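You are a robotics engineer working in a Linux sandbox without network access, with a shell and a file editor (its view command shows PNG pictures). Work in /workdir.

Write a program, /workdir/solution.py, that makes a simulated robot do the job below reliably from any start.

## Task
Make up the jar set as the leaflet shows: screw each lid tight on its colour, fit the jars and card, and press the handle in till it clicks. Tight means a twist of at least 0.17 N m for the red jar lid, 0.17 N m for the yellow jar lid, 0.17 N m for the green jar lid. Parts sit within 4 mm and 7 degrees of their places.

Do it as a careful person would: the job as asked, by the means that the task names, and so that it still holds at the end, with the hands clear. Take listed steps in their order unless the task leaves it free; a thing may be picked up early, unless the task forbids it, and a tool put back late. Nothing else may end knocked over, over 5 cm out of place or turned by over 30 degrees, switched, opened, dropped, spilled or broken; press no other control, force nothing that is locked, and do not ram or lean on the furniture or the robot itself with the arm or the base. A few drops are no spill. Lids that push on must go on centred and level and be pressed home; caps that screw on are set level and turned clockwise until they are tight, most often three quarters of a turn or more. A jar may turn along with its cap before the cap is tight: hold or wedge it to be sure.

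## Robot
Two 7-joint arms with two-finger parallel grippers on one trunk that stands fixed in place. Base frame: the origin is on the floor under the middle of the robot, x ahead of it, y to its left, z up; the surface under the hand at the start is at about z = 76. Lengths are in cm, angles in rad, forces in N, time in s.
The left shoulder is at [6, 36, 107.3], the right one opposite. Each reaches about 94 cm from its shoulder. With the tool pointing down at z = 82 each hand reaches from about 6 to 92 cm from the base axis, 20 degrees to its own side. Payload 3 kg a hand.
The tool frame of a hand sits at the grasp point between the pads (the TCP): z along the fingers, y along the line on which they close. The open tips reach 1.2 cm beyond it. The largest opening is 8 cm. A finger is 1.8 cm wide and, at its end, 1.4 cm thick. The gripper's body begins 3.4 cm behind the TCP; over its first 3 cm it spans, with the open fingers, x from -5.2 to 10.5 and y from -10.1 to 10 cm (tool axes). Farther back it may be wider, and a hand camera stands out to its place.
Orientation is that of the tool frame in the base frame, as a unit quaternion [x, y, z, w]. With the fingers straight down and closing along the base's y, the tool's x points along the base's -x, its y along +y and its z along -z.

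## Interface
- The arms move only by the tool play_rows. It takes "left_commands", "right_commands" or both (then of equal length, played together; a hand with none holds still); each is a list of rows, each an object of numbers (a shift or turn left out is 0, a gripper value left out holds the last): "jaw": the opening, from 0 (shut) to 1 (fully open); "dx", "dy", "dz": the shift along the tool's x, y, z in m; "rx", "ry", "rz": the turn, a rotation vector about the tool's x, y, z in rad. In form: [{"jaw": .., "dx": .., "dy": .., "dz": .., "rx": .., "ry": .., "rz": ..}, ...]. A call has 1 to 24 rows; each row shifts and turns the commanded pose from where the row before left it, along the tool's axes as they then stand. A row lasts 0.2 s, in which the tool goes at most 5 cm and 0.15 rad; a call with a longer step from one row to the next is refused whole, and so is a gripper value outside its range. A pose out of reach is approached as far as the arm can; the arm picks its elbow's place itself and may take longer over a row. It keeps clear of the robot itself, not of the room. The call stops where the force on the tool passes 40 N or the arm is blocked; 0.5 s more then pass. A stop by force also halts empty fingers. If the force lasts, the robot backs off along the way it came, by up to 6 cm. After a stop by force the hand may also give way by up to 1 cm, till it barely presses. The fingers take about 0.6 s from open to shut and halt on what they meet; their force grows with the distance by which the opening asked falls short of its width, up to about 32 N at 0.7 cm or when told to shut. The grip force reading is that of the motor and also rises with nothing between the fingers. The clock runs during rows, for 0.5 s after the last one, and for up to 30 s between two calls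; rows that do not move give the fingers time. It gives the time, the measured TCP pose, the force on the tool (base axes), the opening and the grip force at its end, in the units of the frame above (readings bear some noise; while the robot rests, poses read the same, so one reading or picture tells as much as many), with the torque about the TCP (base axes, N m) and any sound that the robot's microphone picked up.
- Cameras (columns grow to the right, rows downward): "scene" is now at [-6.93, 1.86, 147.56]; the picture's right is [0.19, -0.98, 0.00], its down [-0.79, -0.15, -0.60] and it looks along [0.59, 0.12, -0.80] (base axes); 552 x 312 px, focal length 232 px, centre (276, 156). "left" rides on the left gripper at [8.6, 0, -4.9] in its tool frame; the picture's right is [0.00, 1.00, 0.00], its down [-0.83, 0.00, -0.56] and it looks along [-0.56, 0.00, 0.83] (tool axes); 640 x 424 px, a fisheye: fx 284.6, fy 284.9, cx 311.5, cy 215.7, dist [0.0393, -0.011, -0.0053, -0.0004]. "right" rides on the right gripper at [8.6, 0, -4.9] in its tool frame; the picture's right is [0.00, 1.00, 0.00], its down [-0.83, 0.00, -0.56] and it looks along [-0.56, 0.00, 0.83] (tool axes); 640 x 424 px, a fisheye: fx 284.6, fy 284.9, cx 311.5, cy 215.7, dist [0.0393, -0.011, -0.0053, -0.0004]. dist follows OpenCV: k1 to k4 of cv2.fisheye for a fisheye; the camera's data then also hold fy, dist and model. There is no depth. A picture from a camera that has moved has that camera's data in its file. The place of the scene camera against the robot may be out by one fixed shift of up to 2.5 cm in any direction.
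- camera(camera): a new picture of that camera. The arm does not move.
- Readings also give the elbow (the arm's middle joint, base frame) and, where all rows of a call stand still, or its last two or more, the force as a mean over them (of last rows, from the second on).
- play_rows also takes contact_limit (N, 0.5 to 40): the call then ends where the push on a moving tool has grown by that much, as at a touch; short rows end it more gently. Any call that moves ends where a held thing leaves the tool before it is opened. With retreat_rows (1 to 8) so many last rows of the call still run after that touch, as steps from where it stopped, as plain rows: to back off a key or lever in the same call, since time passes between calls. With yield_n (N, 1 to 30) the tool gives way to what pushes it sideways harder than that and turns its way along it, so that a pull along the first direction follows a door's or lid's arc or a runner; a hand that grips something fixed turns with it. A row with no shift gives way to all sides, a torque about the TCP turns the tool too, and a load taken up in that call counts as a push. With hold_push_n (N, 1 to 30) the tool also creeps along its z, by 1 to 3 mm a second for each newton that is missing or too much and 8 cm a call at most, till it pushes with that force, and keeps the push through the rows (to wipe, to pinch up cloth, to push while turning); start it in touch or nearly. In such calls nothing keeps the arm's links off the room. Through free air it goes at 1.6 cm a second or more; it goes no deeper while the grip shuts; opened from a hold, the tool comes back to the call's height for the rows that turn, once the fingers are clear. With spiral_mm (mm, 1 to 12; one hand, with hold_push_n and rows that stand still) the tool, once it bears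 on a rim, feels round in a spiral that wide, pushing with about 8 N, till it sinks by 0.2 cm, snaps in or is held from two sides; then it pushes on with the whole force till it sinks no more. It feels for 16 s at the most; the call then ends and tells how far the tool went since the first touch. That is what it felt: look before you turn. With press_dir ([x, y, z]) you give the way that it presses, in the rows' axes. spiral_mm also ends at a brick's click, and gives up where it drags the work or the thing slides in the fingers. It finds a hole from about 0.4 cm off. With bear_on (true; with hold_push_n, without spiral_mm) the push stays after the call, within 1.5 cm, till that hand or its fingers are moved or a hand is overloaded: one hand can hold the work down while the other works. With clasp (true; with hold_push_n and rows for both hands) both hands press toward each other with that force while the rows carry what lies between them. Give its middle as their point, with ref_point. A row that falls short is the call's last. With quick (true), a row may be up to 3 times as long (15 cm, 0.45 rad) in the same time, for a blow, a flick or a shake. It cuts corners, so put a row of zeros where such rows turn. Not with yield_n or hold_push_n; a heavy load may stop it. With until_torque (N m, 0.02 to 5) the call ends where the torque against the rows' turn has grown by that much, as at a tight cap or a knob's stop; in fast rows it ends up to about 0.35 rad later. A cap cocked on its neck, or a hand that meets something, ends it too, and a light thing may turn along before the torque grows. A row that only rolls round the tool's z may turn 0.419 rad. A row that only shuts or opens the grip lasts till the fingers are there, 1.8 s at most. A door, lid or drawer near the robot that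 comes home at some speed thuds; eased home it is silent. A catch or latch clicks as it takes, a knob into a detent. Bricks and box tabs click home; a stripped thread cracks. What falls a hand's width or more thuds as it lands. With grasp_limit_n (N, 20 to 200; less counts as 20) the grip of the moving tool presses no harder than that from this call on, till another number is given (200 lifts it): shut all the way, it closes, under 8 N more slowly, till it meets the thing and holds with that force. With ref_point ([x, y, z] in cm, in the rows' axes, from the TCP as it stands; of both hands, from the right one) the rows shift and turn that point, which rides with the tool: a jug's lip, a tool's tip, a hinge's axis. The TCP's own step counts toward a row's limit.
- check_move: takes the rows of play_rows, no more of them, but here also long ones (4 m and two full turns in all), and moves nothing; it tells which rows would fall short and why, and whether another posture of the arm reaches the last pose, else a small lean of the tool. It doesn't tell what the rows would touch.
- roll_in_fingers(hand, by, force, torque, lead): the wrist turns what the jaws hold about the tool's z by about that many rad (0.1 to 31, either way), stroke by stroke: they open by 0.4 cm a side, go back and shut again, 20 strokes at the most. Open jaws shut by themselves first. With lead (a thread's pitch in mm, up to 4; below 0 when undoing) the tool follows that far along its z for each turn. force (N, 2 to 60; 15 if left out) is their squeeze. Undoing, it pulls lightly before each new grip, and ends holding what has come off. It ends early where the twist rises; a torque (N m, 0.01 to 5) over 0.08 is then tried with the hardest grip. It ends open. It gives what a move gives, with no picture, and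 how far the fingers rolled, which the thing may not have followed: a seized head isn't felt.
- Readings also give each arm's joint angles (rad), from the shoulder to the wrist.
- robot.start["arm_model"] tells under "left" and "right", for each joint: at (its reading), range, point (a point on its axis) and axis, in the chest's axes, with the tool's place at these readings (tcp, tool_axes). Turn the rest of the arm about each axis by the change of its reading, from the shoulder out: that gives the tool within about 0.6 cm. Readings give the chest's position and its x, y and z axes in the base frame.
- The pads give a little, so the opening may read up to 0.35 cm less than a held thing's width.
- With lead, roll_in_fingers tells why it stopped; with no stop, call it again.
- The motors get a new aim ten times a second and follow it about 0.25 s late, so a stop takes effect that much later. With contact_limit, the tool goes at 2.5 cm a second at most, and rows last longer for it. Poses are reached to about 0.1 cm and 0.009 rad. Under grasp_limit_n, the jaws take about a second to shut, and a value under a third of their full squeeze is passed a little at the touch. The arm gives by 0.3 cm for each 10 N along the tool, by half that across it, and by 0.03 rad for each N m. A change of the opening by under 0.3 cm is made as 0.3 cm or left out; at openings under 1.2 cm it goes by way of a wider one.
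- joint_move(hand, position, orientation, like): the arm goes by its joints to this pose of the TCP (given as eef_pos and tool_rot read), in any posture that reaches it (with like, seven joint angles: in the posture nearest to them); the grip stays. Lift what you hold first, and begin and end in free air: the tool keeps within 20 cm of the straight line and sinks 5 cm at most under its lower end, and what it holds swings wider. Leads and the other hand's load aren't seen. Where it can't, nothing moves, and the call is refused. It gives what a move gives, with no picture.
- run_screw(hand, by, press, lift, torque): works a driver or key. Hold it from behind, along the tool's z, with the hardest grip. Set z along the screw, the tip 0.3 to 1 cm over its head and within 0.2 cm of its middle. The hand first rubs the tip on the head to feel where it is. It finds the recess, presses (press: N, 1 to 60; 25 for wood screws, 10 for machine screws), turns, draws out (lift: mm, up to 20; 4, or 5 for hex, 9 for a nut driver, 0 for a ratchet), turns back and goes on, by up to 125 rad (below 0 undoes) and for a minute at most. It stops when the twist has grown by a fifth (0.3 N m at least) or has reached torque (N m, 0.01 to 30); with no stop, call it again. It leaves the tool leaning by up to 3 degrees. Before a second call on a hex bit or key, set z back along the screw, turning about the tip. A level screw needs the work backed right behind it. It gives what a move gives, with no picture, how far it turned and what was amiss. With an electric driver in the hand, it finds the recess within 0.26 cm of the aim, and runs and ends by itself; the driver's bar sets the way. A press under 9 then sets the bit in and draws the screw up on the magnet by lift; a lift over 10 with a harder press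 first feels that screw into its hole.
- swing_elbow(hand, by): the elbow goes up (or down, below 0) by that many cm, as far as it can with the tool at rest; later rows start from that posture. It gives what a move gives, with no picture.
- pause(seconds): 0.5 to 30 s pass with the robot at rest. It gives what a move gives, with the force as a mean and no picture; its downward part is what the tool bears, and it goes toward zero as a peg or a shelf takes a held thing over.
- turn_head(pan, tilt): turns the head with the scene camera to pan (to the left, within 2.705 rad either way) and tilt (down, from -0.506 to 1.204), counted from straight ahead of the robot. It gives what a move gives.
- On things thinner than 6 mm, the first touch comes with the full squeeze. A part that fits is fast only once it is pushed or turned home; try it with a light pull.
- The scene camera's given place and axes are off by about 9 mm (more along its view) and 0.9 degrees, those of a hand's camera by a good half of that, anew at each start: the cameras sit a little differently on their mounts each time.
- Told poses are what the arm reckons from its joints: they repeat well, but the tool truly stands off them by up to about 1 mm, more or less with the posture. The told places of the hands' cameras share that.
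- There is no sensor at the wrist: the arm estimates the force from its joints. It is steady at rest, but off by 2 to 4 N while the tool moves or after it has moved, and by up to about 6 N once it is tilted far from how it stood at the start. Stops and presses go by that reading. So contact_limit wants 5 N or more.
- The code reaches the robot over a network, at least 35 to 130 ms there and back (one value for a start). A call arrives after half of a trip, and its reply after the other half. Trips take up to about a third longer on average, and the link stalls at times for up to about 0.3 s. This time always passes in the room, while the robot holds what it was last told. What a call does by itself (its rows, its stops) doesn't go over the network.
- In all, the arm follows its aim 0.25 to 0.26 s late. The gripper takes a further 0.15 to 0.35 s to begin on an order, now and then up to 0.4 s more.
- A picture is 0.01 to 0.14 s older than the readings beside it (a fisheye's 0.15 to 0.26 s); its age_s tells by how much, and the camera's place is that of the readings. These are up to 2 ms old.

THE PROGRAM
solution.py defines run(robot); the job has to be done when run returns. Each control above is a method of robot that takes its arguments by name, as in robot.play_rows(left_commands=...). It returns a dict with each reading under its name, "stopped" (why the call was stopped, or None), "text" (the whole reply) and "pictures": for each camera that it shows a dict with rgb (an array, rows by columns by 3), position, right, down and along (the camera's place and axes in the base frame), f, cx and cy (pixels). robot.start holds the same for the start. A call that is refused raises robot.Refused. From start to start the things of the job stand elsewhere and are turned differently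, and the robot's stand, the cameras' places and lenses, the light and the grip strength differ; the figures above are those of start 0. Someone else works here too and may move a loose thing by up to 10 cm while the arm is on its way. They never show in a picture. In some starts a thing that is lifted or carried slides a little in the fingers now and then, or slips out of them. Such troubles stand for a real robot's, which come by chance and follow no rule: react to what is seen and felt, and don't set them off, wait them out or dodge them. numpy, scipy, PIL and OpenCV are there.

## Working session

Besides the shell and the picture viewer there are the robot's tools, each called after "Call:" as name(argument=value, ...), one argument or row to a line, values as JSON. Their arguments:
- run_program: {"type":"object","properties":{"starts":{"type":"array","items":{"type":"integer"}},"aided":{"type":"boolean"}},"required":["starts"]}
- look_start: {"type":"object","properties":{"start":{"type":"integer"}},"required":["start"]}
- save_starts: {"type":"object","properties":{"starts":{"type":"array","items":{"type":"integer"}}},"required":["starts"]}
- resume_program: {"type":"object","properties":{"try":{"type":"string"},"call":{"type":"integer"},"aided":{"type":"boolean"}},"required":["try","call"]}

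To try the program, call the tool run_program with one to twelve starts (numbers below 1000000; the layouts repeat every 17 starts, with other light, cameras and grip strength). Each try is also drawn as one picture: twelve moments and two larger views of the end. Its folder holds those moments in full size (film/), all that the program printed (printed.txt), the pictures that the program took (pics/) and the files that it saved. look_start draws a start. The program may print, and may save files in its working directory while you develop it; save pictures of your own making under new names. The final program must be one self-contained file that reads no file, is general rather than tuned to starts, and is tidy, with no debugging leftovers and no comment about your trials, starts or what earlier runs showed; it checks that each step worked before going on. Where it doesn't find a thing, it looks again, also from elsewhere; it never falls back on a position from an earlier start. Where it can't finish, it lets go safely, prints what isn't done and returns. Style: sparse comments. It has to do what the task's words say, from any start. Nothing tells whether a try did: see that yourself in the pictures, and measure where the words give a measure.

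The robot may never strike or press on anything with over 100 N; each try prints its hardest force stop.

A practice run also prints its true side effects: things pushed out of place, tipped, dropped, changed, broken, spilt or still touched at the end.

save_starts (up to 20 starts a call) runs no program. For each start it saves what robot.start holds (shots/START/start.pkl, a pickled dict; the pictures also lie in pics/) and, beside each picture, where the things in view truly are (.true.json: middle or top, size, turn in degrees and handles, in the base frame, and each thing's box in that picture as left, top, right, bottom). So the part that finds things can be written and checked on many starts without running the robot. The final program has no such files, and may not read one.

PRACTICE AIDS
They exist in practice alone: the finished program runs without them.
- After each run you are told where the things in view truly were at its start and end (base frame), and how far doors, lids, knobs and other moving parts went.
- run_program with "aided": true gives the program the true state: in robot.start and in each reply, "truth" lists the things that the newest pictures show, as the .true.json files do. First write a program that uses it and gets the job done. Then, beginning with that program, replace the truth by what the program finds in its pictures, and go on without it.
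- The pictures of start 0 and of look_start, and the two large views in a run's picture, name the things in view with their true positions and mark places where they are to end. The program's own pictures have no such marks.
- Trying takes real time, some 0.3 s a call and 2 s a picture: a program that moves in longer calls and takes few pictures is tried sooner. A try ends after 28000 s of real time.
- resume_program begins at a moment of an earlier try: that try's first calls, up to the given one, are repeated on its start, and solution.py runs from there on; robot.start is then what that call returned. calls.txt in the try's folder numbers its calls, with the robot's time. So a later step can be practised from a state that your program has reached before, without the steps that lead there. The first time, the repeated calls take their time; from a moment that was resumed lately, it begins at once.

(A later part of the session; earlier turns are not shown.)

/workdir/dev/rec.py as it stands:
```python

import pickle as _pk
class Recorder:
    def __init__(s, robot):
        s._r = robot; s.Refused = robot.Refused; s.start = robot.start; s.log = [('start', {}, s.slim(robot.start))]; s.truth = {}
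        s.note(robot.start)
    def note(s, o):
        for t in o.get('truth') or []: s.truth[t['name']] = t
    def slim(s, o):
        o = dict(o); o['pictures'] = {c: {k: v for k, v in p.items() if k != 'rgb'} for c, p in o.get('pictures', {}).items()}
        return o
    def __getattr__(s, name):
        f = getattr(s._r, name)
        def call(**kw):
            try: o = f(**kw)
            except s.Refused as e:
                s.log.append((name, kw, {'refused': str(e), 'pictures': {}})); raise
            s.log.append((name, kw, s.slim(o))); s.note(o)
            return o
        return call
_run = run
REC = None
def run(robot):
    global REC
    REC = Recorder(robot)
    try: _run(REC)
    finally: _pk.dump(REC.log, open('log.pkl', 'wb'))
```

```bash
        arm.load, neck, axis = None, self.where[jar][2, 3], (arm.pose @ arm.held)[:2, 3]
        for total in range(0, 1080, 90):
            self.where[name] = flat(*axis, neck + max(LID_ON - THREAD * total / 360, LID_TIGHT), heading)
            if total or abs(wrap(yaw_of(arm.pose @ arm.held) - heading)) > 10:
                arm.jaws(6)
                arm.rest()
                self.move(arm, self.where[name] @ arm.grip.pose)
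                self.shut(arm, name, arm.grip.width)
            if self.stroke(arm, name, shift(*axis)):
                self.release(arm, 1.1, 6)
                return self.verify(arm, name, flat(*axis, neck + LID_TIGHT))
        raise Trouble('it does not get tight', name)

    def stroke(self, arm, name, axis):
        """Turn a gripped lid by up to a quarter; tells whether it is tight.

        A push holds the carrier still, so that the twist can rise well clear of the reading's noise.
        What it exceeds the usual reading by, beyond that noise, is summed over the last steps.
        """
        start, angle, press, rise, excess = arm.aim, 0, 0.4, 0.0, 0.0

        def tool(angle, press):
            return axis @ flat(0, 0, -press - THREAD * angle / 360, -angle) @ inv(axis) @ start
        self.move(arm, tool(0, press), step=0.2)
        while excess < FIRM_EXCESS and angle < (105 if excess else 88):
            angle += 2.5 if excess else 7 if rise > 0.1 else 11
            press = np.clip(press + (LID_PUSH - arm.push) / 50, 0.15, 0.9)
            if self.move(arm, tool(angle, press), turn=0.09):
                raise Trouble('the hand met something', name)
            rise = arm.torque - np.median(arm.twists[-45:])
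            excess = max(excess + rise - TWIST_NOISE, 0)
            arm.twists.append(arm.torque)
            screwlog(self, arm, name, angle)  #D
        if excess < FIRM_EXCESS:
            self.move(arm, tool(angle, 0), step=0.25)
            return False
        # Without the push, the jar turns back with its lid to the middle of its play.
        self.move(arm, tool(angle - 1, 0), tool(angle - 4.5, 0), step=0.25, turn=0.02)
        return True

    def fit_card(self, name):
        if self.in_seat(name):
            return
        if self.in_seat(name, 1.2, 0.8, 20):
            return self.nudge_card()
        arm, course = self.fetch(name)
        if not self.feel_in(arm, course[1], 2.2, 0.78, CARD_HOPS):
            # The camera has the card edge-on, so the block has to set it straight again.
            self.stow(arm)
            raise Trouble('it does not go into its slot')
        self.release(arm, 0.6, 7)
        self.verify(arm, name, self.seat(name))

    def fit_handle(self, name):
        if self.in_seat(name, 1.0):
            arm, _ = self.take(name, self.where[name][None, None])
        else:
            self.link.heard = ''
            arm, course = self.fetch(name)
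            if not self.feel_in(arm, course[1], 3.2, 0.9):
                raise Trouble('it does not go into its sockets')
        seat = shift(z=self.seat(name)[2, 3] - self.where[name][2, 3]) @ self.where[name]
        for force in (15, 25, 36):
            if 'snap' not in self.link.heard:
                short = self.lower(arm, seat, 2.0, force)
                print('   pressed', force, '%.2f' % short, self.link.heard)  #D
        self.release(arm, 2, 4)
        if 'snap' not in self.link.heard:
            top = seat @ shift(z=HANDLE_HEIGHT + 1.2) @ flat(0, 0, 0, yaw_of(inv(seat) @ arm.aim @ DOWN)) @ DOWN
            self.move(arm, shift(z=1.5) @ top, opening=0)
            self.move(arm, shift(z=-2.2) @ top, step=0.3, contact_limit=40)
            self.release(arm, 2, 3)
        self.verify(arm, name, seat)
        if 'snap' not in self.link.heard:
            raise Trouble('it has not clicked')

    def persist(self, step, name):
        """Try a step until it works, unless its part stays out of sight."""
        unseen = 0
        for attempt in range(12):
            try:
                for needed in ('carrier', name):
                    if needed not in self.where:
                        self.search(needed)
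                step(name)
                self.riders[name] = inv(self.where['carrier']) @ self.where[name]
                return True
            except Trouble as trouble:
                print(f'{name}: {trouble}')
                self.recover(name, attempt, trouble.lost)
            unseen += 'carrier' not in self.where or name not in self.where
            if unseen > 3:
                break
        return False

    def recover(self, name, attempt, lost):
        try:
            for arm in self.arms:
                if arm.load == 'carrier':
                    arm.load, lost = None, 'carrier'
                if not arm.load and arm.pose[2, 3] < 93:
                    arm.rest()
                    self.release(arm, max(1, 3 - arm.width), 5)
                if arm.wound:
                    self.park(arm)
                if arm.load and attempt % 3 == 2:
                    self.stow(arm)
            if lost:
                self.search(lost)
        except Trouble as trouble:
            print(f'{name}: {trouble}')

    def work(self):
        steps = [(self.fit_jar, f'{colour} jar') for colour in COLOURS]
        steps += [(self.screw_lid, f'{colour} lid') for colour in COLOURS]
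        for step, name in steps + [(self.fit_card, 'card'), (self.fit_handle, 'handle')]:
            if not self.persist(step, name):
                print(f'Not done: the {name} and what follows it.')
                break
        for arm in self.arms:
            try:
                if arm.load:
                    self.stow(arm)
                self.park(arm)
            except Trouble as trouble:
                print(f'The {arm.name} hand is not clear: {trouble}')


def run(robot):
    Job(robot).work()
EOF
python - <<'EOF'
def sub(f,a,b):
    s=open(f).read(); assert s.count(a)>=1,(f,a); open(f,'w').write(s.replace(a,b,1))
sub('/workdir/src/c_vision.py','''def climb(''','''def slid(pose, middle, x, y, turn):
    """Poses along a level slide that also turns the thing about the given point of it."""
    return about(pose, middle, np.linspace(0, 1, 13)[:, None] * (x, y, 0, 0, 0, turn))


def climb(''')
sub('/workdir/src/g_job.py',"card[:3, 1] * np.sign(-card[2, 1]) * (-1, -1, 0) * -1","card[:3, 1] * np.sign(card[2, 1]) * (1, 1, 0)")
EOF
./build.sh; cat dev/resurvey.py
```

```text
1769 solution.py
"""resurvey.py run-globs : the survey again on recorded pictures"""
import sys,glob,time; sys.path.insert(0,'/workdir/dev')
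from show import *
for f in ('f_cell','g_job'): exec(compile(open(f'/workdir/src/{f}.py').read(), f, 'exec'))
NOTES=[]
def check(job,tag,*names,seen=None,start=None):
    if seen: NOTES.append('%s %.2f/%d/%.2f'%(names[0],seen.share,seen.count,seen.looks))
def job_for(run):
    log=load(run)
    class R: start=dict(log[0][2],pictures={c:pic(p) for c,p in log[0][2]['pictures'].items()})
    j=Job(R); shots={'left':[],'right':[]}; last=log[0][2]
    for n,kw,o in log:
        if 'left_eef_pos' in o: last=o
        if n=='camera' and kw['camera']!='scene': shots[kw['camera']].append((o['pictures'][kw['camera']],last))
    def look_from(arm,pose):
        p,r=shots[arm.name].pop(0); t=tool(r,arm.name)
        return View(pic(p),t@arm.mount,arm.seat,t,r[arm.name+'_grip_width']).balance(j.board)
    j.look_from=look_from
    T={}
    for _,_,o in log[:32]:
        for t in o.get('truth') or []: T[t['name']]=t
    return j,T
if __name__=='__main__':
  for g in sys.argv[1:]:
    for run in sorted(glob.glob('/workdir/runs/'+g+'*')):
        t0=time.time(); j,T=job_for(run); NOTES.clear()
        try: j.survey()
        except IndexError: print(run,'too few'); continue
        E={n:error(n,p,T) for n,p in j.where.items() if NAMES[n] in T}
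        print(run.split('/')[-1],'%.0fs'%(time.time()-t0),'missing',[n for n in PARTS if n not in j.where],'worst %.2f'%max(np.abs(e[:3]).max() for e in E.values()),NOTES,'card yaw %.0f'%yaw_of(j.where.get('card',np.eye(4))),flush=True)
```

```bash
cd /workdir && ls && wc -l src/* dev/* && cat build.sh
```

```text
__pycache__
build.sh
dev
pics
runs
shots
solution.py
src
src_022
src_023
src_025
start0
tmp
    87 src/a_geom.py
   234 src/b_shapes.py
   388 src/c_vision.py
   147 src/d_arm.py
    67 src/e_parts.py
   399 src/f_cell.py
   393 src/g_job.py
    23 dev/brief.py
    73 dev/cal1.py
     8 dev/calls.py
    39 dev/camlib.py
    22 dev/carerr.py
    22 dev/data.py
    27 dev/dbg.py
     9 dev/dbgnames.py
    10 dev/endtruth.py
    18 dev/ex1.py
    21 dev/ex2.py
    37 dev/ex3.py
    26 dev/ex4.py
    38 dev/ex5.py
    21 dev/ex6.py
    52 dev/exlib.py
    22 dev/exp1.py
    23 dev/exp2.py
    44 dev/gather.py
    17 dev/inhand.py
    15 dev/lay.py
    21 dev/meas.py
    10 dev/meas2.py
     9 dev/meas3.py
    57 dev/mock.py
    11 dev/mont.py
    16 dev/odd.py
     9 dev/old.py
    27 dev/rec.py
    20 dev/rect.py
    30 dev/resurvey.py
    19 dev/show.py
    21 dev/tq.py
    41 dev/vis.py
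  2573 total
#!/bin/bash
cd /workdir
if [ "$1" = final ]; then cat src/[a-z]_*.py | grep -v '#D$' > solution.py; else cat src/[a-z]_*.py dev/dbg.py dev/rec.py > solution.py; fi
python -m py_compile solution.py && wc -l solution.py
```

```bash
cd /workdir && cat src/a_geom.py src/b_shapes.py
```

```text
"""Make up the jar set: jars into the carrier, lids screwed on, card fitted, handle pressed home.

Lengths are in cm and poses are 4 x 4 matrices in the base frame.
"""
import copy
import itertools
import math

import cv2
import numpy as np
from scipy.spatial.transform import Rotation

TABLE = 76.0
BOARD_TOP = TABLE + 0.9
BOARD_HALF = np.array([14.5, 37.0])
COLOURS = ('red', 'yellow', 'green')


class Trouble(Exception):
    """A step did not work out; lost names a thing that is not where it was taken to be."""

    def __init__(self, sign, lost=None):
        super().__init__(sign)
        self.lost = lost


# ---------------------------------------------------------------- poses

def shift(x=0.0, y=0.0, z=0.0):
    pose = np.eye(4)
    pose[:3, 3] = x, y, z
    return pose


def motion(v):
    """Poses from rows of (shift, rotation vector)."""
    v = np.asarray(v, float)
    pose = np.zeros(v.shape[:-1] + (4, 4))
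    pose[..., :3, :3] = Rotation.from_rotvec(v[..., 3:].reshape(-1, 3)).as_matrix().reshape(v.shape[:-1] + (3, 3))
    pose[..., :3, 3] = v[..., :3]
    pose[..., 3, 3] = 1
    return pose


def spin(axis, degrees):
    v = np.zeros(6)
    v[3 + 'xyz'.index(axis)] = math.radians(degrees)
    return motion(v)


def rotvec(pose):
    return Rotation.from_matrix(pose[..., :3, :3]).as_rotvec()


def inv(pose):
    return np.linalg.inv(pose)


def turned(pose, vectors):
    return np.asarray(vectors, float) @ np.swapaxes(pose[..., :3, :3], -1, -2)


def moved(pose, points):
    return turned(pose, points) + (pose[..., None, :3, 3] if pose.ndim > 2 else pose[:3, 3])


def yaw_of(pose):
    return np.degrees(np.arctan2(pose[..., 1, 0] - pose[..., 0, 1], pose[..., 0, 0] + pose[..., 1, 1]))


def tilt_of(pose):
    return np.degrees(np.arccos(np.clip(pose[..., 2, 2], -1, 1)))


def wrap(degrees, period=360.0):
    return (degrees + period / 2) % period - period / 2


def flat(x, y, z, yaw=0.0):
    return shift(x, y, z) @ spin('z', yaw)


def apart(a, b):
    return np.linalg.norm(a[..., :3, 3] - b[..., :3, 3], axis=-1)


DOWN = spin('y', 180)


# ---------------------------------------------------------------- shapes

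class Solid:
    """A union of boxes."""

    def __init__(self, frames=(), halves=()):
        self.frames = np.reshape(frames, (-1, 4, 4))
        self.halves = np.reshape(halves, (-1, 3))

    def at(self, pose):
        return Solid(pose @ self.frames, self.halves)

    def __add__(self, other):
        return Solid(np.concatenate([self.frames, other.frames]), np.concatenate([self.halves, other.halves]))

    def holds(self, points):
        return (np.abs(moved(inv(self.frames), points)) < self.halves[:, None]).all(-1).any(0)

    def hides(self, eye, points, grow=-0.04):
        back = inv(self.frames)
        start = moved(back, eye[None])
        way = moved(back, points) - start
        way[np.abs(way) < 1e-9] = 1e-9
        middle, span = -start / way, (self.halves[:, None] + grow) / np.abs(way)
        enter, leave = (middle - span).max(-1), (middle + span).min(-1)
        return ((enter < leave) & (enter < 1) & (leave > 0)).any(0)

    def gap(self, poses, other):
        """Clearance to the other solid, for this one at each of the poses."""
        poses = np.reshape(poses, (-1, 4, 4))
        if not len(other.halves) or not len(self.halves):
            return np.full(len(poses), np.inf)
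        rel = inv(poses[:, None] @ self.frames)[:, :, None] @ other.frames
        rot, way = rel[..., :3, :3], rel[..., :3, 3]
        size = np.abs(rot)
        mine = np.abs(way) - self.halves[:, None] - np.einsum('nabij,bj->nabi', size, other.halves)
        theirs = (np.abs(np.einsum('nabij,nabi->nabj', rot, way)) - other.halves
                  - np.einsum('nabij,ai->nabj', size, self.halves))
        return np.maximum(mine.max(-1), theirs.max(-1)).min((1, 2))


def boxes(*extents):
    ends = np.reshape(extents, (-1, 3, 2))
    return Solid([shift(*middle) for middle in ends.mean(-1)], np.abs(ends[..., 1] - ends[..., 0]) / 2)


def walls(x, y, outer, inner, top):
    (a, b), (c, d) = np.divide(outer, 2), np.divide(inner, 2)
    return boxes((x - a, x + a, y - b, y - d, 0, top), (x - a, x + a, y + d, y + b, 0, top),
                 (x - a, x - c, y - b, y + b, 0, top), (x + c, x + a, y - b, y + b, 0, top))


def pieces(a, b, length):
    points = np.linspace(a, b, max(1, round(math.dist(a, b) / length)) + 1)
    return list(zip(points[:-1], points[1:]))


def box_edges(solid, length):
    """The creases of a union of axis-aligned boxes, cut into short pieces."""
    found = {}
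    for pose, half in zip(solid.frames, solid.halves):
        for axis in range(3):
            along, u, v = np.roll(np.eye(3), -axis, 0)
            around = np.array([u + v, u - v, v - u, -u - v])
            for corner in around * half + pose[:3, 3]:
                line = corner + np.arange(0.05 - half[axis], half[axis], 0.1)[:, None] * along
                crease = sum(solid.holds(line + 0.02 * way) for way in around) % 2
                for start, end in np.flatnonzero(np.diff(crease, prepend=0, append=0)).reshape(-1, 2):
                    if end - start > 6:
                        found.update({tuple(np.round(a + b, 1)): (a, b) for a, b in pieces(line[start], line[end - 1], length)})
    return np.array(list(found.values()))


def ring(radius, z, count):
    angle = np.linspace(0, 2 * np.pi, count + 1)
    return np.stack([radius * np.cos(angle), radius * np.sin(angle), np.full_like(angle, z)], 1)


def grid(xs, ys, zs):
    return np.array(list(itertools.product(xs, ys, zs)), float)


class Shape:
    """A kind of thing: its bulk, the edges to fit and the colours to look for.

    Each probe is (points, colour, weight, facing). An edge with a facing is only seen from that
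    side; labelled edges run anticlockwise round a pale patch.
    """

    def __init__(self, bulk, edges, probes=(), solid=Solid(), facing=None, labelled=False):
        self.bulk, self.edges, self.probes, self.solid = bulk, edges, probes, solid
        self.facing = np.zeros((len(edges), 3)) if facing is None else np.array(facing)
        self.labelled = np.broadcast_to(labelled, len(edges))
        self.middle = bulk.frames[0, :3, 3]

    def bearing(self, riders):
        """This shape together with others, which are (shape, pose) pairs. The most central probes come first."""
        load = sum((shape.bulk.at(pose) for shape, pose in riders), Solid())
        parts = [(self, np.eye(4)), *riders]
        probes = [(moved(pose, points), colour, weight * (0.6 if shape is self else 0.6 / len(riders)), None)
                  for shape, pose in sorted(parts[::-1], key=lambda part: math.hypot(*part[1][:2, 3]) > 1)
                  for points, colour, weight, facing in shape.probes if facing is None]
        return Shape(self.bulk + load, np.concatenate([moved(pose, shape.edges.reshape(-1, 3)) for shape, pose in parts]).reshape(-1, 2, 3),
                     probes, self.solid + load, np.concatenate([turned(pose, shape.facing) for shape, pose in parts]),
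                     np.concatenate([shape.labelled for shape, _ in parts]))


PITCH, FLOOR, WALL_TOP = 6.55, 0.8, 3.0
SLOT_Y, SOCKET_X = -4.43, 11.0
JAR_HALF, JAR_HEIGHT, LABEL_MIDDLE = 2.55, 7.3, 4.065
LID_RADIUS, LID_HEIGHT = 2.5, 1.6
CARD_HEIGHT, HANDLE_HEIGHT, GROOVE_FLOOR = 4.6, 12.8, 0.5


def carrier_shape():
    solid = boxes((-12.2, 12.2, -3.275, 3.275, 0, FLOOR)) + walls(0, SLOT_Y, (7.15, 1.35), (6.45, 0.55), 2.0)
    for x in (-PITCH, 0, PITCH):
        solid += walls(x, 0, (6.55, 6.55), (5.46, 5.46), WALL_TOP)
    for x in (-SOCKET_X, SOCKET_X):
        solid += walls(x, 0, (2.15, 3.2), (1.3, 2.15), WALL_TOP)
    body = np.vstack([grid(np.linspace(-9.4, 9.4, 7), (-2.9, 2.9), (2.6,)),
                      grid((-11.8, 11.8), (-2.8, 0, 2.8), (0.4,)), grid((-11.7, 11.7), (-1.2, 1.2), (2.6,))])
    slot = grid((-3, -1, 1, 3), (-4.7,), (1.6,))
    beside = np.vstack([slot * (1, -1, 1), grid((-8, -5.5, 5.5, 8), (-5, 5), (1.6,)), grid((-13.5, 13.5), (-2, 2), (1,))])
    bulk = boxes((-9.83, 9.83, -3.28, 3.28, 0, WALL_TOP), (-12.2, 12.2, -3.28, 3.28, 0, FLOOR),
                 (-12.1, 12.1, -1.6, 1.6, 0, WALL_TOP), (-3.6, 3.6, -5.1, 0, 0, 2.0))
    return Shape(bulk, box_edges(solid, 2.2), [(body, 'wood', 0.8, None), (slot, 'wood', 0.2, None),
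                                               (beside, 'wood', -0.3, None)], solid)


def jar_shape(colour):
    outline = np.array([(-1, -1), (1, -1), (1, 1), (-1, 1), (-1, -1)]) * (1.32, 1.125) + (0, LABEL_MIDDLE)
    outline = np.insert(outline, 1, -2.6, 1)
    label = np.array([piece for a, b in zip(outline, outline[1:]) for piece in pieces(a, b, 0.8)])
    sweets = np.vstack([grid((-1.6, 1.6), (-1.6, 1.6), (1.2, 2.0, 5.2)), ring(1.2, 6.3, 8)[1:]])
    edges, facing, probes = [], [], [(sweets, colour, 0.6, None)]
    for quarter in range(4):
        side = spin('z', 90 * quarter)
        edges.append(moved(side, label))
        facing += [-side[:3, 1]] * len(label)
        paper = grid((-1, 0, 1), (-2.6,), (3.25, 4.05, 4.85))
        border = np.vstack([grid((-1, 0, 1), (-JAR_HALF,), (2.5, 5.55)), grid((-1.7, 1.7), (-JAR_HALF,), (3.4, 4.6))])
        probes += [(moved(side, paper), 'pale', 0.6, -side[:3, 1]), (moved(side, border), 'pale', -0.5, -side[:3, 1])]
    bulk = boxes((-JAR_HALF, JAR_HALF, -JAR_HALF, JAR_HALF, 0, JAR_HEIGHT))
    return Shape(bulk, np.concatenate(edges), probes, facing=facing, labelled=True)


def lid_shape(colour):
    edges, facing = [], []
    for z, up in ((LID_HEIGHT, 1), (0, -1)):
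        rim = ring(LID_RADIUS, z, 24)
        edges += list(zip(rim, rim[1:]))
        facing += [(0, 0, 0) if up > 0 else ((a + b) * (1, 1, 0) / 5) for a, b in zip(rim, rim[1:])]
    body = np.vstack([ring(2.2, 1.35, 12)[1:], ring(2.2, 0.3, 8)[1:], ring(0.8, 0.8, 3)[1:]])
    beside = np.vstack([ring(3.2, 1.6, 12)[1:], ring(1.5, 5.5, 6)[1:]])
    return Shape(boxes((-LID_RADIUS, LID_RADIUS, -LID_RADIUS, LID_RADIUS, 0, LID_HEIGHT)), np.array(edges),
                 [(body, colour, 1.0, None), (beside, colour, -0.6, None)], facing=facing)


def plain_shape(solid, length, probes=()):
    return Shape(solid, box_edges(solid, length), probes, solid)


def card_shape():
    """The card has the same whale on both faces."""
    solid = boxes((-3, 3, -0.1, 0.1, 0, CARD_HEIGHT))
    tail, back, body, paper = (np.insert(points, 1, -0.1, 1) for points in (
        [(-0.45, 1.52), (-0.88, 1.82), (-1.2, 2.35), (-1.7, 2.87)],
        [(-0.9, 2.7), (-0.3, 2.98), (0.35, 3.06), (0.98, 2.94), (1.4, 2.62), (1.54, 2.1)],
        [(-0.6, 2.0), (-0.6, 2.5), (0, 2.3), (0, 2.75), (0.6, 2.7), (1.2, 2.3), (-1.1, 2.55), (-1.45, 2.95)],
        [(-1.5, 1.5), (-2.1, 2.2), (-0.5, 3.6), (1.6, 3.3), (2.1, 2.2), (1.7, 1.3), (0.3, 0.9)]))
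    rim, whale = box_edges(solid, 0.8), np.array([*zip(tail, tail[1:]), *zip(back, back[1:])])
    edges, facing, probes = [rim], [(0, 0, 0)] * len(rim), []
    for side in (np.eye(4), spin('z', 180)):
        edges.append(moved(side, whale))
        facing += [-side[:3, 1]] * len(whale)
        probes += [(moved(side, points), colour, weight, -side[:3, 1])
                   for points, colour, weight in ((body, 'blue', 0.7), (paper, 'blue', -0.6), (paper, 'pale', 0.3))]
    return Shape(solid, np.concatenate(edges), probes, solid, facing, np.any(facing, 1))


def handle_shape():
    solid = boxes((-11.45, 11.45, -0.9, 0.9, 11.4, HANDLE_HEIGHT),
                  (-11.45, -10.65, -0.9, 0.9, 0, 12), (10.65, 11.45, -0.9, 0.9, 0, 12))
    wood = np.vstack([grid(np.linspace(-11, 11, 9), (-0.5, 0.5), (12.1,)), grid((-11.05, 11.05), (-0.5, 0.5), (3, 6, 9))])
    beside = np.vstack([grid((-8, -4, 0, 4, 8), (0,), (9, 15.2)), grid((-13.5, -8.6, 8.6, 13.5), (0,), (7,))])
    return plain_shape(solid, 1.1, [(wood, 'wood', 1.0, None), (beside, 'wood', -0.25, None)])


def stand_shape(length, width, groove, height, content=Solid()):
    """A wooden strip with a groove along it."""
    x, y = length / 2, width / 2
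    solid = boxes((-x, x, -y, y, 0, GROOVE_FLOOR), (-x, x, -y, -groove / 2, 0, height), (-x, x, groove / 2, y, 0, height))
    wood = grid(np.linspace(0.4 - x, x - 0.4, 6), (0.4 - y, y - 0.4), (0.3, height - 0.3))
    beside = np.vstack([grid((-x - 1, x + 1), (-1, 1), (height,)), grid((-x / 2, x / 2), (-y - 1, y + 1), (height,))])
    shape = plain_shape(solid, 2.0, [(wood, 'wood', 1.0, None), (beside, 'wood', -0.5, None)])
    shape.solid += content.at(shift(z=GROOVE_FLOOR))
    return shape


BOARD = plain_shape(boxes((-14.5, 14.5, -37, 37, -0.9, 0)), 3.0)
CARD, HANDLE = card_shape(), handle_shape()
BLOCK, HOLDER = stand_shape(8, 4, 0.4, 1.7, CARD.solid), stand_shape(25, 5, 2.1, 2.1, HANDLE.solid)
CARRIER = carrier_shape()
JARS = {colour: jar_shape(colour) for colour in COLOURS}
LIDS = {colour: lid_shape(colour) for colour in COLOURS}

PALM = boxes((-2.2, 2.2, -10.3, 10.3, -12, -3.4), (-3.2, 3.2, -4, 4, -12, -7), (-5.3, 0, -1.7, 1.7, -8.5, -4.2),
             (-4.6, 4.6, -9.5, 4.6, -28, -11))
CAMERA = boxes((7, 10.9, -1.3, 1.3, -8.6, -4.6), (2, 8, -0.6, 0.6, -10, -6.6))


def fingers(width):
    parts = [(0.9, 0, 1.4, -0.6, 1.2), (1.0, 0.4, 1.95, -1.4, -0.6), (1.1, 0.8, 2.6, -3.4, -1.4)]
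    return boxes(*[(-x, x, side * (width / 2 + a), side * (width / 2 + b), top, tip)
                   for x, a, b, top, tip in parts for side in (-1, 1)])


def hand(width):
    return PALM + CAMERA + fingers(width)


def pads(width):
    """The outline of the dark finger pads, as the hand's camera sees it."""
    outline = np.array([((0.9, 0.15, 0.83), (0.9, 0.85, 0.83)), ((0.9, 0.92, 0.8), (0.9, 0.92, 0.15)),
                        ((0.9, 0.92, 0.15), (0.9, 0.92, -0.5)), ((0.8, 0.83, -0.67), (-0.8, 0.83, -0.67)),
                        ((-0.9, 0.75, -0.67), (-0.9, 0.15, -0.67))]) + (0, width / 2, 0)
    dark = np.vstack([grid((0.9,), (0.1, 0.45, 0.8), (-0.5, 0.1, 0.7)), grid((-0.7, 0.1), (0.1, 0.6), (-0.65,))])
    metal = np.vstack([grid((0.9,), (1.15,), (-0.5, -0.1, 0.3, 0.7)), grid((-0.6, 0.3), (1.2,), (-1.1,)), [(0.9, 1.6, -1.2)]])
    probes = [((points + (0, width / 2, 0)) * (1, side, 1), 'pale', weight, None)
              for points, weight in ((dark, -1), (metal, 1)) for side in (-1, 1)]
    return Shape(fingers(width), np.concatenate([outline, outline[:, ::-1] * (1, -1, 1)]), probes, labelled=True)
```

```bash
cd /workdir && cat src/c_vision.py
```

```text
# ---------------------------------------------------------------- vision

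HUES = {'red': (-28, 7), 'wood': (12, 34), 'yellow': (39, 80), 'green': (105, 172), 'blue': (185, 235)}
PLANAR, STANDING = (1, 1, 0, 0, 0, 1), (1, 1, 0.3, 0, 0, 1)
LEANING, FREE = (1, 1, 0.5, 1, 1, 0.5), (1, 1, 1, 1, 1, 1)
RANDOM = np.random.default_rng(0)


def ramp(value, low, high):
    return np.clip((value - low) / (high - low), 0, 1)


def sample(image, uv):
    table = uv.reshape(-1, 2).astype(np.float32)
    padded = np.zeros((-(-len(table) // 1024) * 1024, 2), np.float32)
    padded[:len(table)] = table
    values = cv2.remap(image, padded.reshape(-1, 1024, 2), None, cv2.INTER_LINEAR, borderMode=cv2.BORDER_REPLICATE)
    return values.reshape(len(padded), -1)[:len(table)].reshape(uv.shape[:-1] + image.shape[2:])


def camera_pose(picture):
    pose = shift(*picture['position'])
    pose[:3, :3] = Rotation.from_matrix(np.stack([picture[k] for k in ('right', 'down', 'along')], 1)).as_matrix()
    return pose


class View:
    """A picture, the place of its camera and the parts of the hand that stand in its way."""

    def __init__(self, picture, told, seat=np.eye(4), tool=None, width=0.0):
        self.rgb = cv2.GaussianBlur(picture['rgb'].astype(np.float32), (0, 0), 0.7)
        self.told, self.tool, self.width = told, tool, width
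        self.focal = np.array([picture['f'], picture.get('fy', picture['f'])])
        self.centre = np.array([picture['cx'], picture['cy']])
        self.dist = picture.get('dist')
        self.reseat(seat)

    def reseat(self, seat):
        """Set how far the camera truly sits from its told place."""
        self.pose, self.maps = self.told @ seat, {}
        self.clear = self.clear_pixels(Solid() if self.tool is None else (PALM + fingers(self.width)).at(self.tool))

    @property
    def eye(self):
        return self.pose[:3, 3]

    def radius(self, angle):
        if self.dist is None:
            return np.tan(np.minimum(angle, 1.5))
        return angle * (1 + np.minimum(angle, 1.3) ** 2 * np.polyval(self.dist[::-1], np.minimum(angle, 1.3) ** 2))

    def project(self, points, pose=None):
        local = moved(inv(self.pose if pose is None else pose), points)
        off = np.hypot(local[..., 0], local[..., 1]) + 1e-9
        return local[..., :2] * (self.radius(np.arctan2(off, local[..., 2])) / off)[..., None] * self.focal + self.centre

    def clear_pixels(self, blinds):
        height, width = self.rgb.shape[:2]
        flat_uv = (np.stack(np.meshgrid(np.arange(2, width, 4), np.arange(2, height, 4)), -1) - self.centre) / self.focal
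        off = np.linalg.norm(flat_uv, axis=-1) + 1e-9
        angles = np.linspace(0, 1.3, 200)
        angle = np.interp(off, self.radius(angles), angles)
        rays = np.dstack([flat_uv * (np.sin(angle) / off)[..., None], np.cos(angle)])
        blind = blinds.hides(self.eye, moved(self.pose, 30 * rays.reshape(-1, 3)), 0.08).reshape(off.shape)
        if self.dist is not None:
            blind |= off * self.focal[0] > 0.475 * width
        clear = cv2.resize(np.float32(~blind), (width, height), interpolation=cv2.INTER_NEAREST)
        clear[:3] = clear[-3:] = clear[:, :3] = clear[:, -3:] = 0
        return clear

    def riding(self, other):
        """This picture as if taken from the other's place, with nothing masked: for what rides on the hand."""
        view = copy.copy(self)
        view.pose, view.clear, view.maps = other.pose, np.ones_like(self.clear), {}
        return view

    def balance(self, board):
        """Take the board for white."""
        uv = self.project(moved(board, grid(np.linspace(-13, 13, 27), np.linspace(-35, 35, 50), (0,))))
        pixels = sample(self.rgb, uv)[sample(self.clear, uv) > 0.99]
        if len(pixels) < 40:
            pixels = self.rgb[self.clear > 0][::50]
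        pixels = pixels[(pixels.min(1) > 0.6 * pixels.max(1)) & (pixels.max(1) >= np.percentile(pixels.max(1), 25))]
        self.rgb *= 150 / (np.median(pixels, 0) if len(pixels) else self.rgb.mean((0, 1)))
        return self

    def colour(self, name):
        if name not in self.maps:
            hue, saturation, value = cv2.split(cv2.cvtColor(self.rgb / 150, cv2.COLOR_RGB2HSV))
            if name == 'pale':
                found = ramp(self.rgb.min(-1), 45, 110)
            else:
                low, high = HUES[name]
                found = ramp(-np.abs(wrap(hue - (low + high) / 2)), (low - high) / 2 - 3, (low - high) / 2 + 2)
                found *= ramp(saturation, 0.12, 0.26) * ramp(value, 0.08, 0.2)
            self.maps[name] = found.astype(np.float32) * self.clear
        return self.maps[name]


def likeness(shape, poses, views, others=None):
    """How well the colours in the views agree with the shape at each of the poses."""
    total = np.zeros(len(poses))
    sided = {}
    for points, colour, weight, facing in shape.probes:
        hits, seen = np.zeros(len(poses)), np.zeros(len(poses))
        placed = moved(poses, points)
        for view in views:
            uv = view.project(placed)
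            count = 1.0
            if facing is not None:
                way = view.eye - placed.mean(1)
                count = ramp(np.sum(turned(poses, facing[None])[:, 0] * way, 1) / np.linalg.norm(way, axis=1), 0.2, 0.6)
            shown = 1.0 if others is None else ~others.hides(view.eye, placed.reshape(-1, 3)).reshape(uv.shape[:2])
            hits += count * (shown * sample(view.colour(colour), uv)).mean(1)
            seen += count * (shown * sample(view.clear, uv)).mean(1)
        if facing is None:
            total += weight * hits / (seen + 0.05)
        else:
            sided[weight] = sided.get(weight, 0) + np.array([hits, seen])
    return total + sum(weight * hits / (seen + 0.1) for weight, (hits, seen) in sided.items())


def about(pose, middle, steps):
    """The pose, shifted and turned about the given point of it by each of the steps."""
    pivot = shift(*moved(pose, middle))
    return pivot @ motion(steps) @ inv(pivot) @ pose


def slid(pose, middle, x, y, turn):
    """Poses along a level slide that also turns the thing about the given point of it."""
    return about(pose, middle, np.linspace(0, 1, 13)[:, None] * (x, y, 0, 0, 0, turn))


def climb(score, spread, count=200, rounds=4):
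    """A random search, narrowed round by round; gives the best step and its score."""
    best, spread = np.zeros(len(spread)), np.array(spread, float)
    for _ in range(rounds):
        steps = best + spread * RANDOM.standard_normal((count, len(spread)))
        steps[0] = best
        scores = score(steps)
        order = np.argsort(-scores)[:count // 12]
        best, spread = steps[order[0]], 0.7 * steps[order].std(0) + 0.15 * spread
    return best, scores.max()


class Edges:
    """The contrast across the edges of a shape in one view, within reach cm of where they should lie."""

    STEPS = np.linspace(-1, 1, 41)

    def __init__(self, shape, pose, view, reach, others):
        ends = moved(pose, shape.edges)
        points = ends[:, :1] + np.linspace(0.1, 0.9, 7)[:, None] * (ends[:, 1:] - ends[:, :1])
        uv = view.project(points)
        way = view.eye - points[:, 3]
        distance = np.linalg.norm(way, axis=1)
        along = uv[:, -1] - uv[:, 0]
        length = np.linalg.norm(along, axis=1)
        facing = np.sum(turned(pose, shape.facing) * way, 1) / distance
        keep = (length > 2) & (sample(view.clear, uv).min(1) > 0.99) & ((facing > 0.25) | ~shape.facing.any(1))
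        for solid, grow in ((shape.solid.at(pose), -0.04), (others, 0.1)):
            keep[keep] = ~solid.hides(view.eye, points[keep, ::3].reshape(-1, 3), grow).reshape(-1, 3).any(1)
        self.view, self.index, self.count = view, np.flatnonzero(keep), int(keep.sum())
        self.points, self.uv = points[keep, 3], uv[keep, 3]
        self.normal = along[keep][:, ::-1] * (1, -1) / length[keep, None]
        self.scale = view.focal[0] / distance[keep]
        self.span = np.maximum(reach * self.scale, 2.5)
        self.contrast = np.zeros((self.count, len(self.STEPS)))
        if self.count:
            across = self.normal[:, None, None]
            lines = uv[keep, None] + (self.span[:, None] * self.STEPS)[..., None, None] * across
            slope = (sample(view.rgb, lines + 0.6 * across) - sample(view.rgb, lines - 0.6 * across)).mean(2)
            paler = np.maximum(slope @ (0.2, 0.3, 0.9), 0)
            self.contrast = np.where(shape.labelled[keep, None], paler, np.linalg.norm(slope, axis=-1))
        self.weight = np.minimum(np.sqrt(length[keep] / 12), 1)

    def offsets(self, uv):
        return np.sum((uv - self.uv) * self.normal, -1)


def agree(edges, slopes, spread, pull=None, search=True):
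    """The step that lays most edges on contrast, and how near each edge then comes to it.

    slopes gives each edge's shift in pixels for one spread of each unknown; pull is the way back
    to where the unknowns were expected, in the same units.
    """
    contrast, span, scale, weight = (np.concatenate([getattr(e, k) for e in edges])
                                     for k in ('contrast', 'span', 'scale', 'weight'))
    rows, last = np.arange(len(span)), len(Edges.STEPS) - 1
    pull = np.zeros(slopes.shape[1]) if pull is None else pull
    votes = contrast / (contrast.max(1, keepdims=True) + 6)
    step = np.zeros(slopes.shape[1])
    if search:
        smooth = cv2.GaussianBlur(votes ** 2, (7, 1), 1.2) * weight[:, None]
        smooth[:, [0, last]] = smooth.mean(1, keepdims=True)

        def score(steps):
            column = np.clip(np.rint((steps @ slopes.T / span + 1) * last / 2), 0, last).astype(int)
            return smooth[rows, column].sum(1) - 0.15 * np.sum((steps - pull) ** 2, 1)
        step, _ = climb(score, spread, 1200, 6)
    before, here, after = contrast[:, :-2], contrast[:, 1:-1], contrast[:, 2:]
    peaks = (here >= before) & (here > after) & (here > 2.5)
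    fine = 0.5 * (before - after) / np.minimum(before - 2 * here + after, -1e-6)
    places = (Edges.STEPS[1:-1] + np.clip(fine, -0.5, 0.5) * 2 / last) * span[:, None]
    noise = 0.35 + 0.02 * scale
    for window in (3.0, 2.0, 1.5, 1.5, 1.2, 1.2):
        miss = (places - (slopes @ step)[:, None]) / noise[:, None]
        claim = peaks * votes[:, 1:-1] * np.exp(-0.5 * (miss / window) ** 2)
        pick = claim.argmax(1)
        trust = claim[rows, pick] * weight / noise ** 2
        normal = slopes.T @ (slopes * trust[:, None]) + np.eye(len(step))
        step = np.linalg.solve(normal, slopes.T @ (trust * places[rows, pick]) + pull)
    return step, (claim[rows, pick] > 0.12) & (np.abs(miss[rows, pick]) < 1.5)


class Fit:
    """Where a thing was seen, and the share of its visible edges that bore this out."""

    def __init__(self, pose, count=0, visible=0):
        self.pose, self.count, self.visible = pose, count, visible
        self.share, self.looks = count / max(visible, 1), 0.0

    def sure(self):
        return self.count >= 8 and self.looks > 0.3 and self.share + 0.4 * self.looks > 0.7

    def merit(self):
        return self.looks * self.share * self.count / (self.count + 20)


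def fit(shape, pose, views, free=PLANAR, reach=0.6, turn=6.0, others=Solid(), axes=np.eye(4)):
    """Move the pose, along and about the free ones of the axes, until its edges lie on the pictures'."""
    units = np.diag(np.multiply(free, [reach] * 3 + [math.radians(turn)] * 3))[np.nonzero(free)]
    units = turned(axes, units.reshape(-1, 3)).reshape(-1, 6)
    gone = np.zeros(len(units))
    for narrow in (1.0, 0.4, 0.2):
        edges = [Edges(shape, pose, view, 1.6 * reach * narrow + 0.1, others) for view in views]
        if sum(e.count for e in edges) < 6:
            return Fit(pose)
        nudges = about(pose, shape.middle, 0.01 * units) @ inv(pose)
        slopes = np.concatenate([100 * e.offsets(e.view.project(moved(nudges, e.points))).T for e in edges])
        step, good = agree(edges, slopes, np.full(len(units), 0.6 * narrow), -gone, narrow > 0.3)
        pose = about(pose, shape.middle, step @ units)
        gone += step
    return Fit(pose, int(good.sum()), len(good))


def ground(board, points):
    """The height of what a small thing rests on at these places."""
    beyond = (np.abs(moved(inv(board), points)[..., :2]) - BOARD_HALF).max(-1)
    return BOARD_TOP - 0.9 * ramp(beyond, 0, 4)


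def settle(shape, pose, views, others):
    """Fit a thing that stands somewhere: level on the board or the cloth if it nearly is, else as it leans."""
    seen = fit(shape, pose, views, FREE, 0.6, 8, others)
    up = seen.pose[2, :3]
    axis = np.eye(3)[np.abs(up).argmax()] * np.sign(up[np.abs(up).argmax()])
    lean = np.cross(seen.pose[:3, :3] @ axis, (0, 0, 1))
    if np.linalg.norm(lean) > 0.1:
        return seen
    level = about(seen.pose, shape.middle, np.append(np.zeros(3), lean))
    foot = moved(level, shape.middle)[2] - np.abs(axis) @ shape.bulk.halves[0]
    floor = min((TABLE, BOARD_TOP), key=lambda z: abs(z - foot))
    if abs(floor - foot) > 0.45:
        return seen
    standing, resting = (fit(shape, shift(z=floor - foot) @ level, views, free, 0.25, 3, others)
                         for free in (STANDING, PLANAR))
    return resting if standing.count >= 0.85 * seen.count else seen


def find(shape, views, spots, attitudes, others):
    """The best match for the shape, resting in one of the attitudes near one of the spots, or None."""
    points, colour = shape.probes[0][:2]
    core = spots + (0, 0, np.median(moved(attitudes[0], points)[:, 2]))
    uvs = [view.project(core) for view in views]
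    votes = sum(sample(view.colour(colour), uv) for view, uv in zip(views, uvs))
    votes /= sum(sample(view.clear, uv) for view, uv in zip(views, uvs)) + 0.3
    spots = spots[np.argsort(-votes)[:min(np.sum(votes > 0.25), 15000 // len(attitudes), 450)]]
    poses = (motion(np.hstack([spots, np.zeros_like(spots)]))[:, None] @ attitudes).reshape(-1, 4, 4)
    if not len(poses):
        return None
    scores, best = likeness(shape, poses, views), None
    for _ in range(4):
        pose = poses[scores.argmax()]
        if scores.max() < 0.2 or best and scores.max() < 0.6 * best.looks:
            break
        turn = np.abs(rotvec(inv(pose) @ poses)).max(1)
        scores[(apart(poses, pose) < 3) & (turn < 0.5)] = 0
        step, _ = climb(lambda steps: likeness(shape, about(pose, shape.middle, steps), views)
                        - 0.3 * np.sum(steps[:, 3:5] ** 2, 1), (0.5, 0.5, 0.15, 0.06, 0.06, 0.08))
        seen = settle(shape, about(pose, shape.middle, step), views, others)
        seen.looks = likeness(shape, seen.pose[None], views)[0]
        if seen.sure() and (not best or seen.merit() > best.merit()):
            best = seen
    return best


def wrong_way_up(jar, views):
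    """A jar's outline fits it either way up, but its labels have their large word just above the middle."""
    total = 0.0
    for view, side in itertools.product(views, jar @ attitudes(360, 90)):
        lines = moved(side, grid(np.linspace(-0.9, 0.9, 15), (-2.6,), (LABEL_MIDDLE - 0.22, LABEL_MIDDLE + 0.22)))
        way, uv = view.eye - lines.mean(0), view.project(lines)
        if -side[:3, 1] @ way > 0.3 * np.linalg.norm(way) and sample(view.clear, uv).min() > 0.99:
            gap, word = sample(view.rgb, uv).reshape(-1, 2, 3).mean((0, 2))
            total += (word - gap) / (word + gap) * np.linalg.norm(uv[1] - uv[0])
    return total > 0


def attitudes(period, step, pose=np.eye(4)):
    return np.array([spin('z', yaw) @ pose for yaw in np.arange(0, period, step)])


def rough_board(views):
    """The board is the patch that lacks the blue of the cloth round it."""
    inside = grid(np.linspace(-13, 13, 6), np.linspace(-35, 35, 12), (0,))
    outside = np.vstack([grid(np.linspace(-13, 13, 9), (-39, 39), (-0.9,)), grid((-16.5,), np.linspace(-35, 35, 18), (-0.9,)),
                         grid((15.7,), np.linspace(-35, 35, 8), (-0.9,))])
    blues = [cv2.GaussianBlur((v.rgb[..., 2] - v.rgb[..., 0]) / (v.rgb.sum(-1) + 30), (0, 0), 1.5) for v in views]

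    def score(poses):
        total = 0
        for points, sign in ((outside, 1), (inside, -1)):
            uvs = [view.project(moved(poses, points)) for view in views]
            seen = [sample(view.clear, uv) for view, uv in zip(views, uvs)]
            blue = sum(s * np.clip(sample(b, uv), -0.1, 0.2) for s, b, uv in zip(seen, blues, uvs))
            total += sign * (blue / (sum(seen) + 0.1)).mean(1)
        return total
    places = grid(np.arange(35, 95, 1.5), np.arange(-35, 50, 1.5), (BOARD_TOP,))
    poses = motion(np.hstack([places, np.zeros_like(places)]))
    pose = poses[score(poses).argmax()]
    step, _ = climb(lambda steps: score(about(pose, np.zeros(3), steps)), (1, 1, 0, 0, 0, 0.04))
    return about(pose, np.zeros(3), step)


def seat_by_pads(views):
    """A first guess at the camera's seat on its mount, from where the finger pads appear."""
    first = views[0]
    shape, riding = pads(first.width), [view.riding(first) for view in views]
    held = inv(first.pose) @ first.tool
    step, _ = climb(lambda steps: likeness(shape, first.pose @ motion(steps) @ held, riding), (0.5, 0.5, 1.2, 0, 0, 0), 1500, 5)
    seen = fit(shape, first.pose @ motion(step) @ held, riding, (1, 1, 1, 0, 0, 0), 0.25)
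    seat = inv(first.told) @ first.tool @ inv(seen.pose) @ first.pose
    for view in views:
        view.reseat(seat)


def calibrate(groups, things):
    """Refine the seat of each group's camera on the finger pads and on things, which are (shape, pose) pairs.

    Each view may be a little off on its own, as the arm's reckoning is.
    """
    seat_units = np.array([0.35, 0.35, 0.7, 0.007, 0.007, 0.007])
    sway_units = np.array([0.07] * 3 + [0.0012] * 3)
    place_units = np.array([1.0, 1.0, 0.03, 0.001, 0.001, 0.03])
    views = [(g, view) for g, group in enumerate(groups) for view in group]
    guess = np.zeros((len(groups) + len(views) + len(things), 6))
    seats, sways, places = np.split(guess, [len(groups), len(groups) + len(views)])
    for g, view in views:
        seat = inv(view.told) @ view.pose
        seats[g] = np.append(seat[:3, 3], rotvec(seat)) / seat_units
    for reach in (0.9, 0.5, 0.3, 0.2):
        placed = [(shape, about(pose, shape.middle, place * place_units)) for (shape, pose), place in zip(things, places)]
        edges, slopes = [], []
        for v, (g, view) in enumerate(views):
            view.pose = view.told @ motion(seats[g] * seat_units)
            seen = [Edges(pads(view.width), view.tool, view.riding(view), 0.15, Solid())]
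            seen[0].weight *= 4
            view.pose = view.pose @ motion(sways[v] * sway_units)
            for shape, pose in placed:
                others = sum((s.bulk.at(p) for s, p in placed if s not in (shape, BOARD)), Solid())
                seen.append(Edges(shape, pose, view, reach, others))
            for t, e in enumerate(seen, -1):
                slope = np.zeros((e.count,) + guess.shape)
                slope[:, g] = 100 * e.offsets(view.project(e.points, e.view.pose @ motion(0.01 * np.diag(seat_units)))).T
                if t >= 0:
                    shape, pose = placed[t]
                    nudges = about(pose, shape.middle, 0.01 * np.diag(place_units)) @ inv(pose)
                    slope[:, len(groups) + v] = slope[:, g] * sway_units / seat_units
                    slope[:, t - len(things)] = 100 * e.offsets(view.project(moved(nudges, e.points))).T
                slopes.append(slope.reshape(e.count, guess.size))
            edges += seen
        guess += agree(edges, np.concatenate(slopes), None, -guess.ravel(), False)[0].reshape(-1, 6)
    for g, view in views:
        view.reseat(motion(seats[g] * seat_units))
    return motion(seats * seat_units)
```

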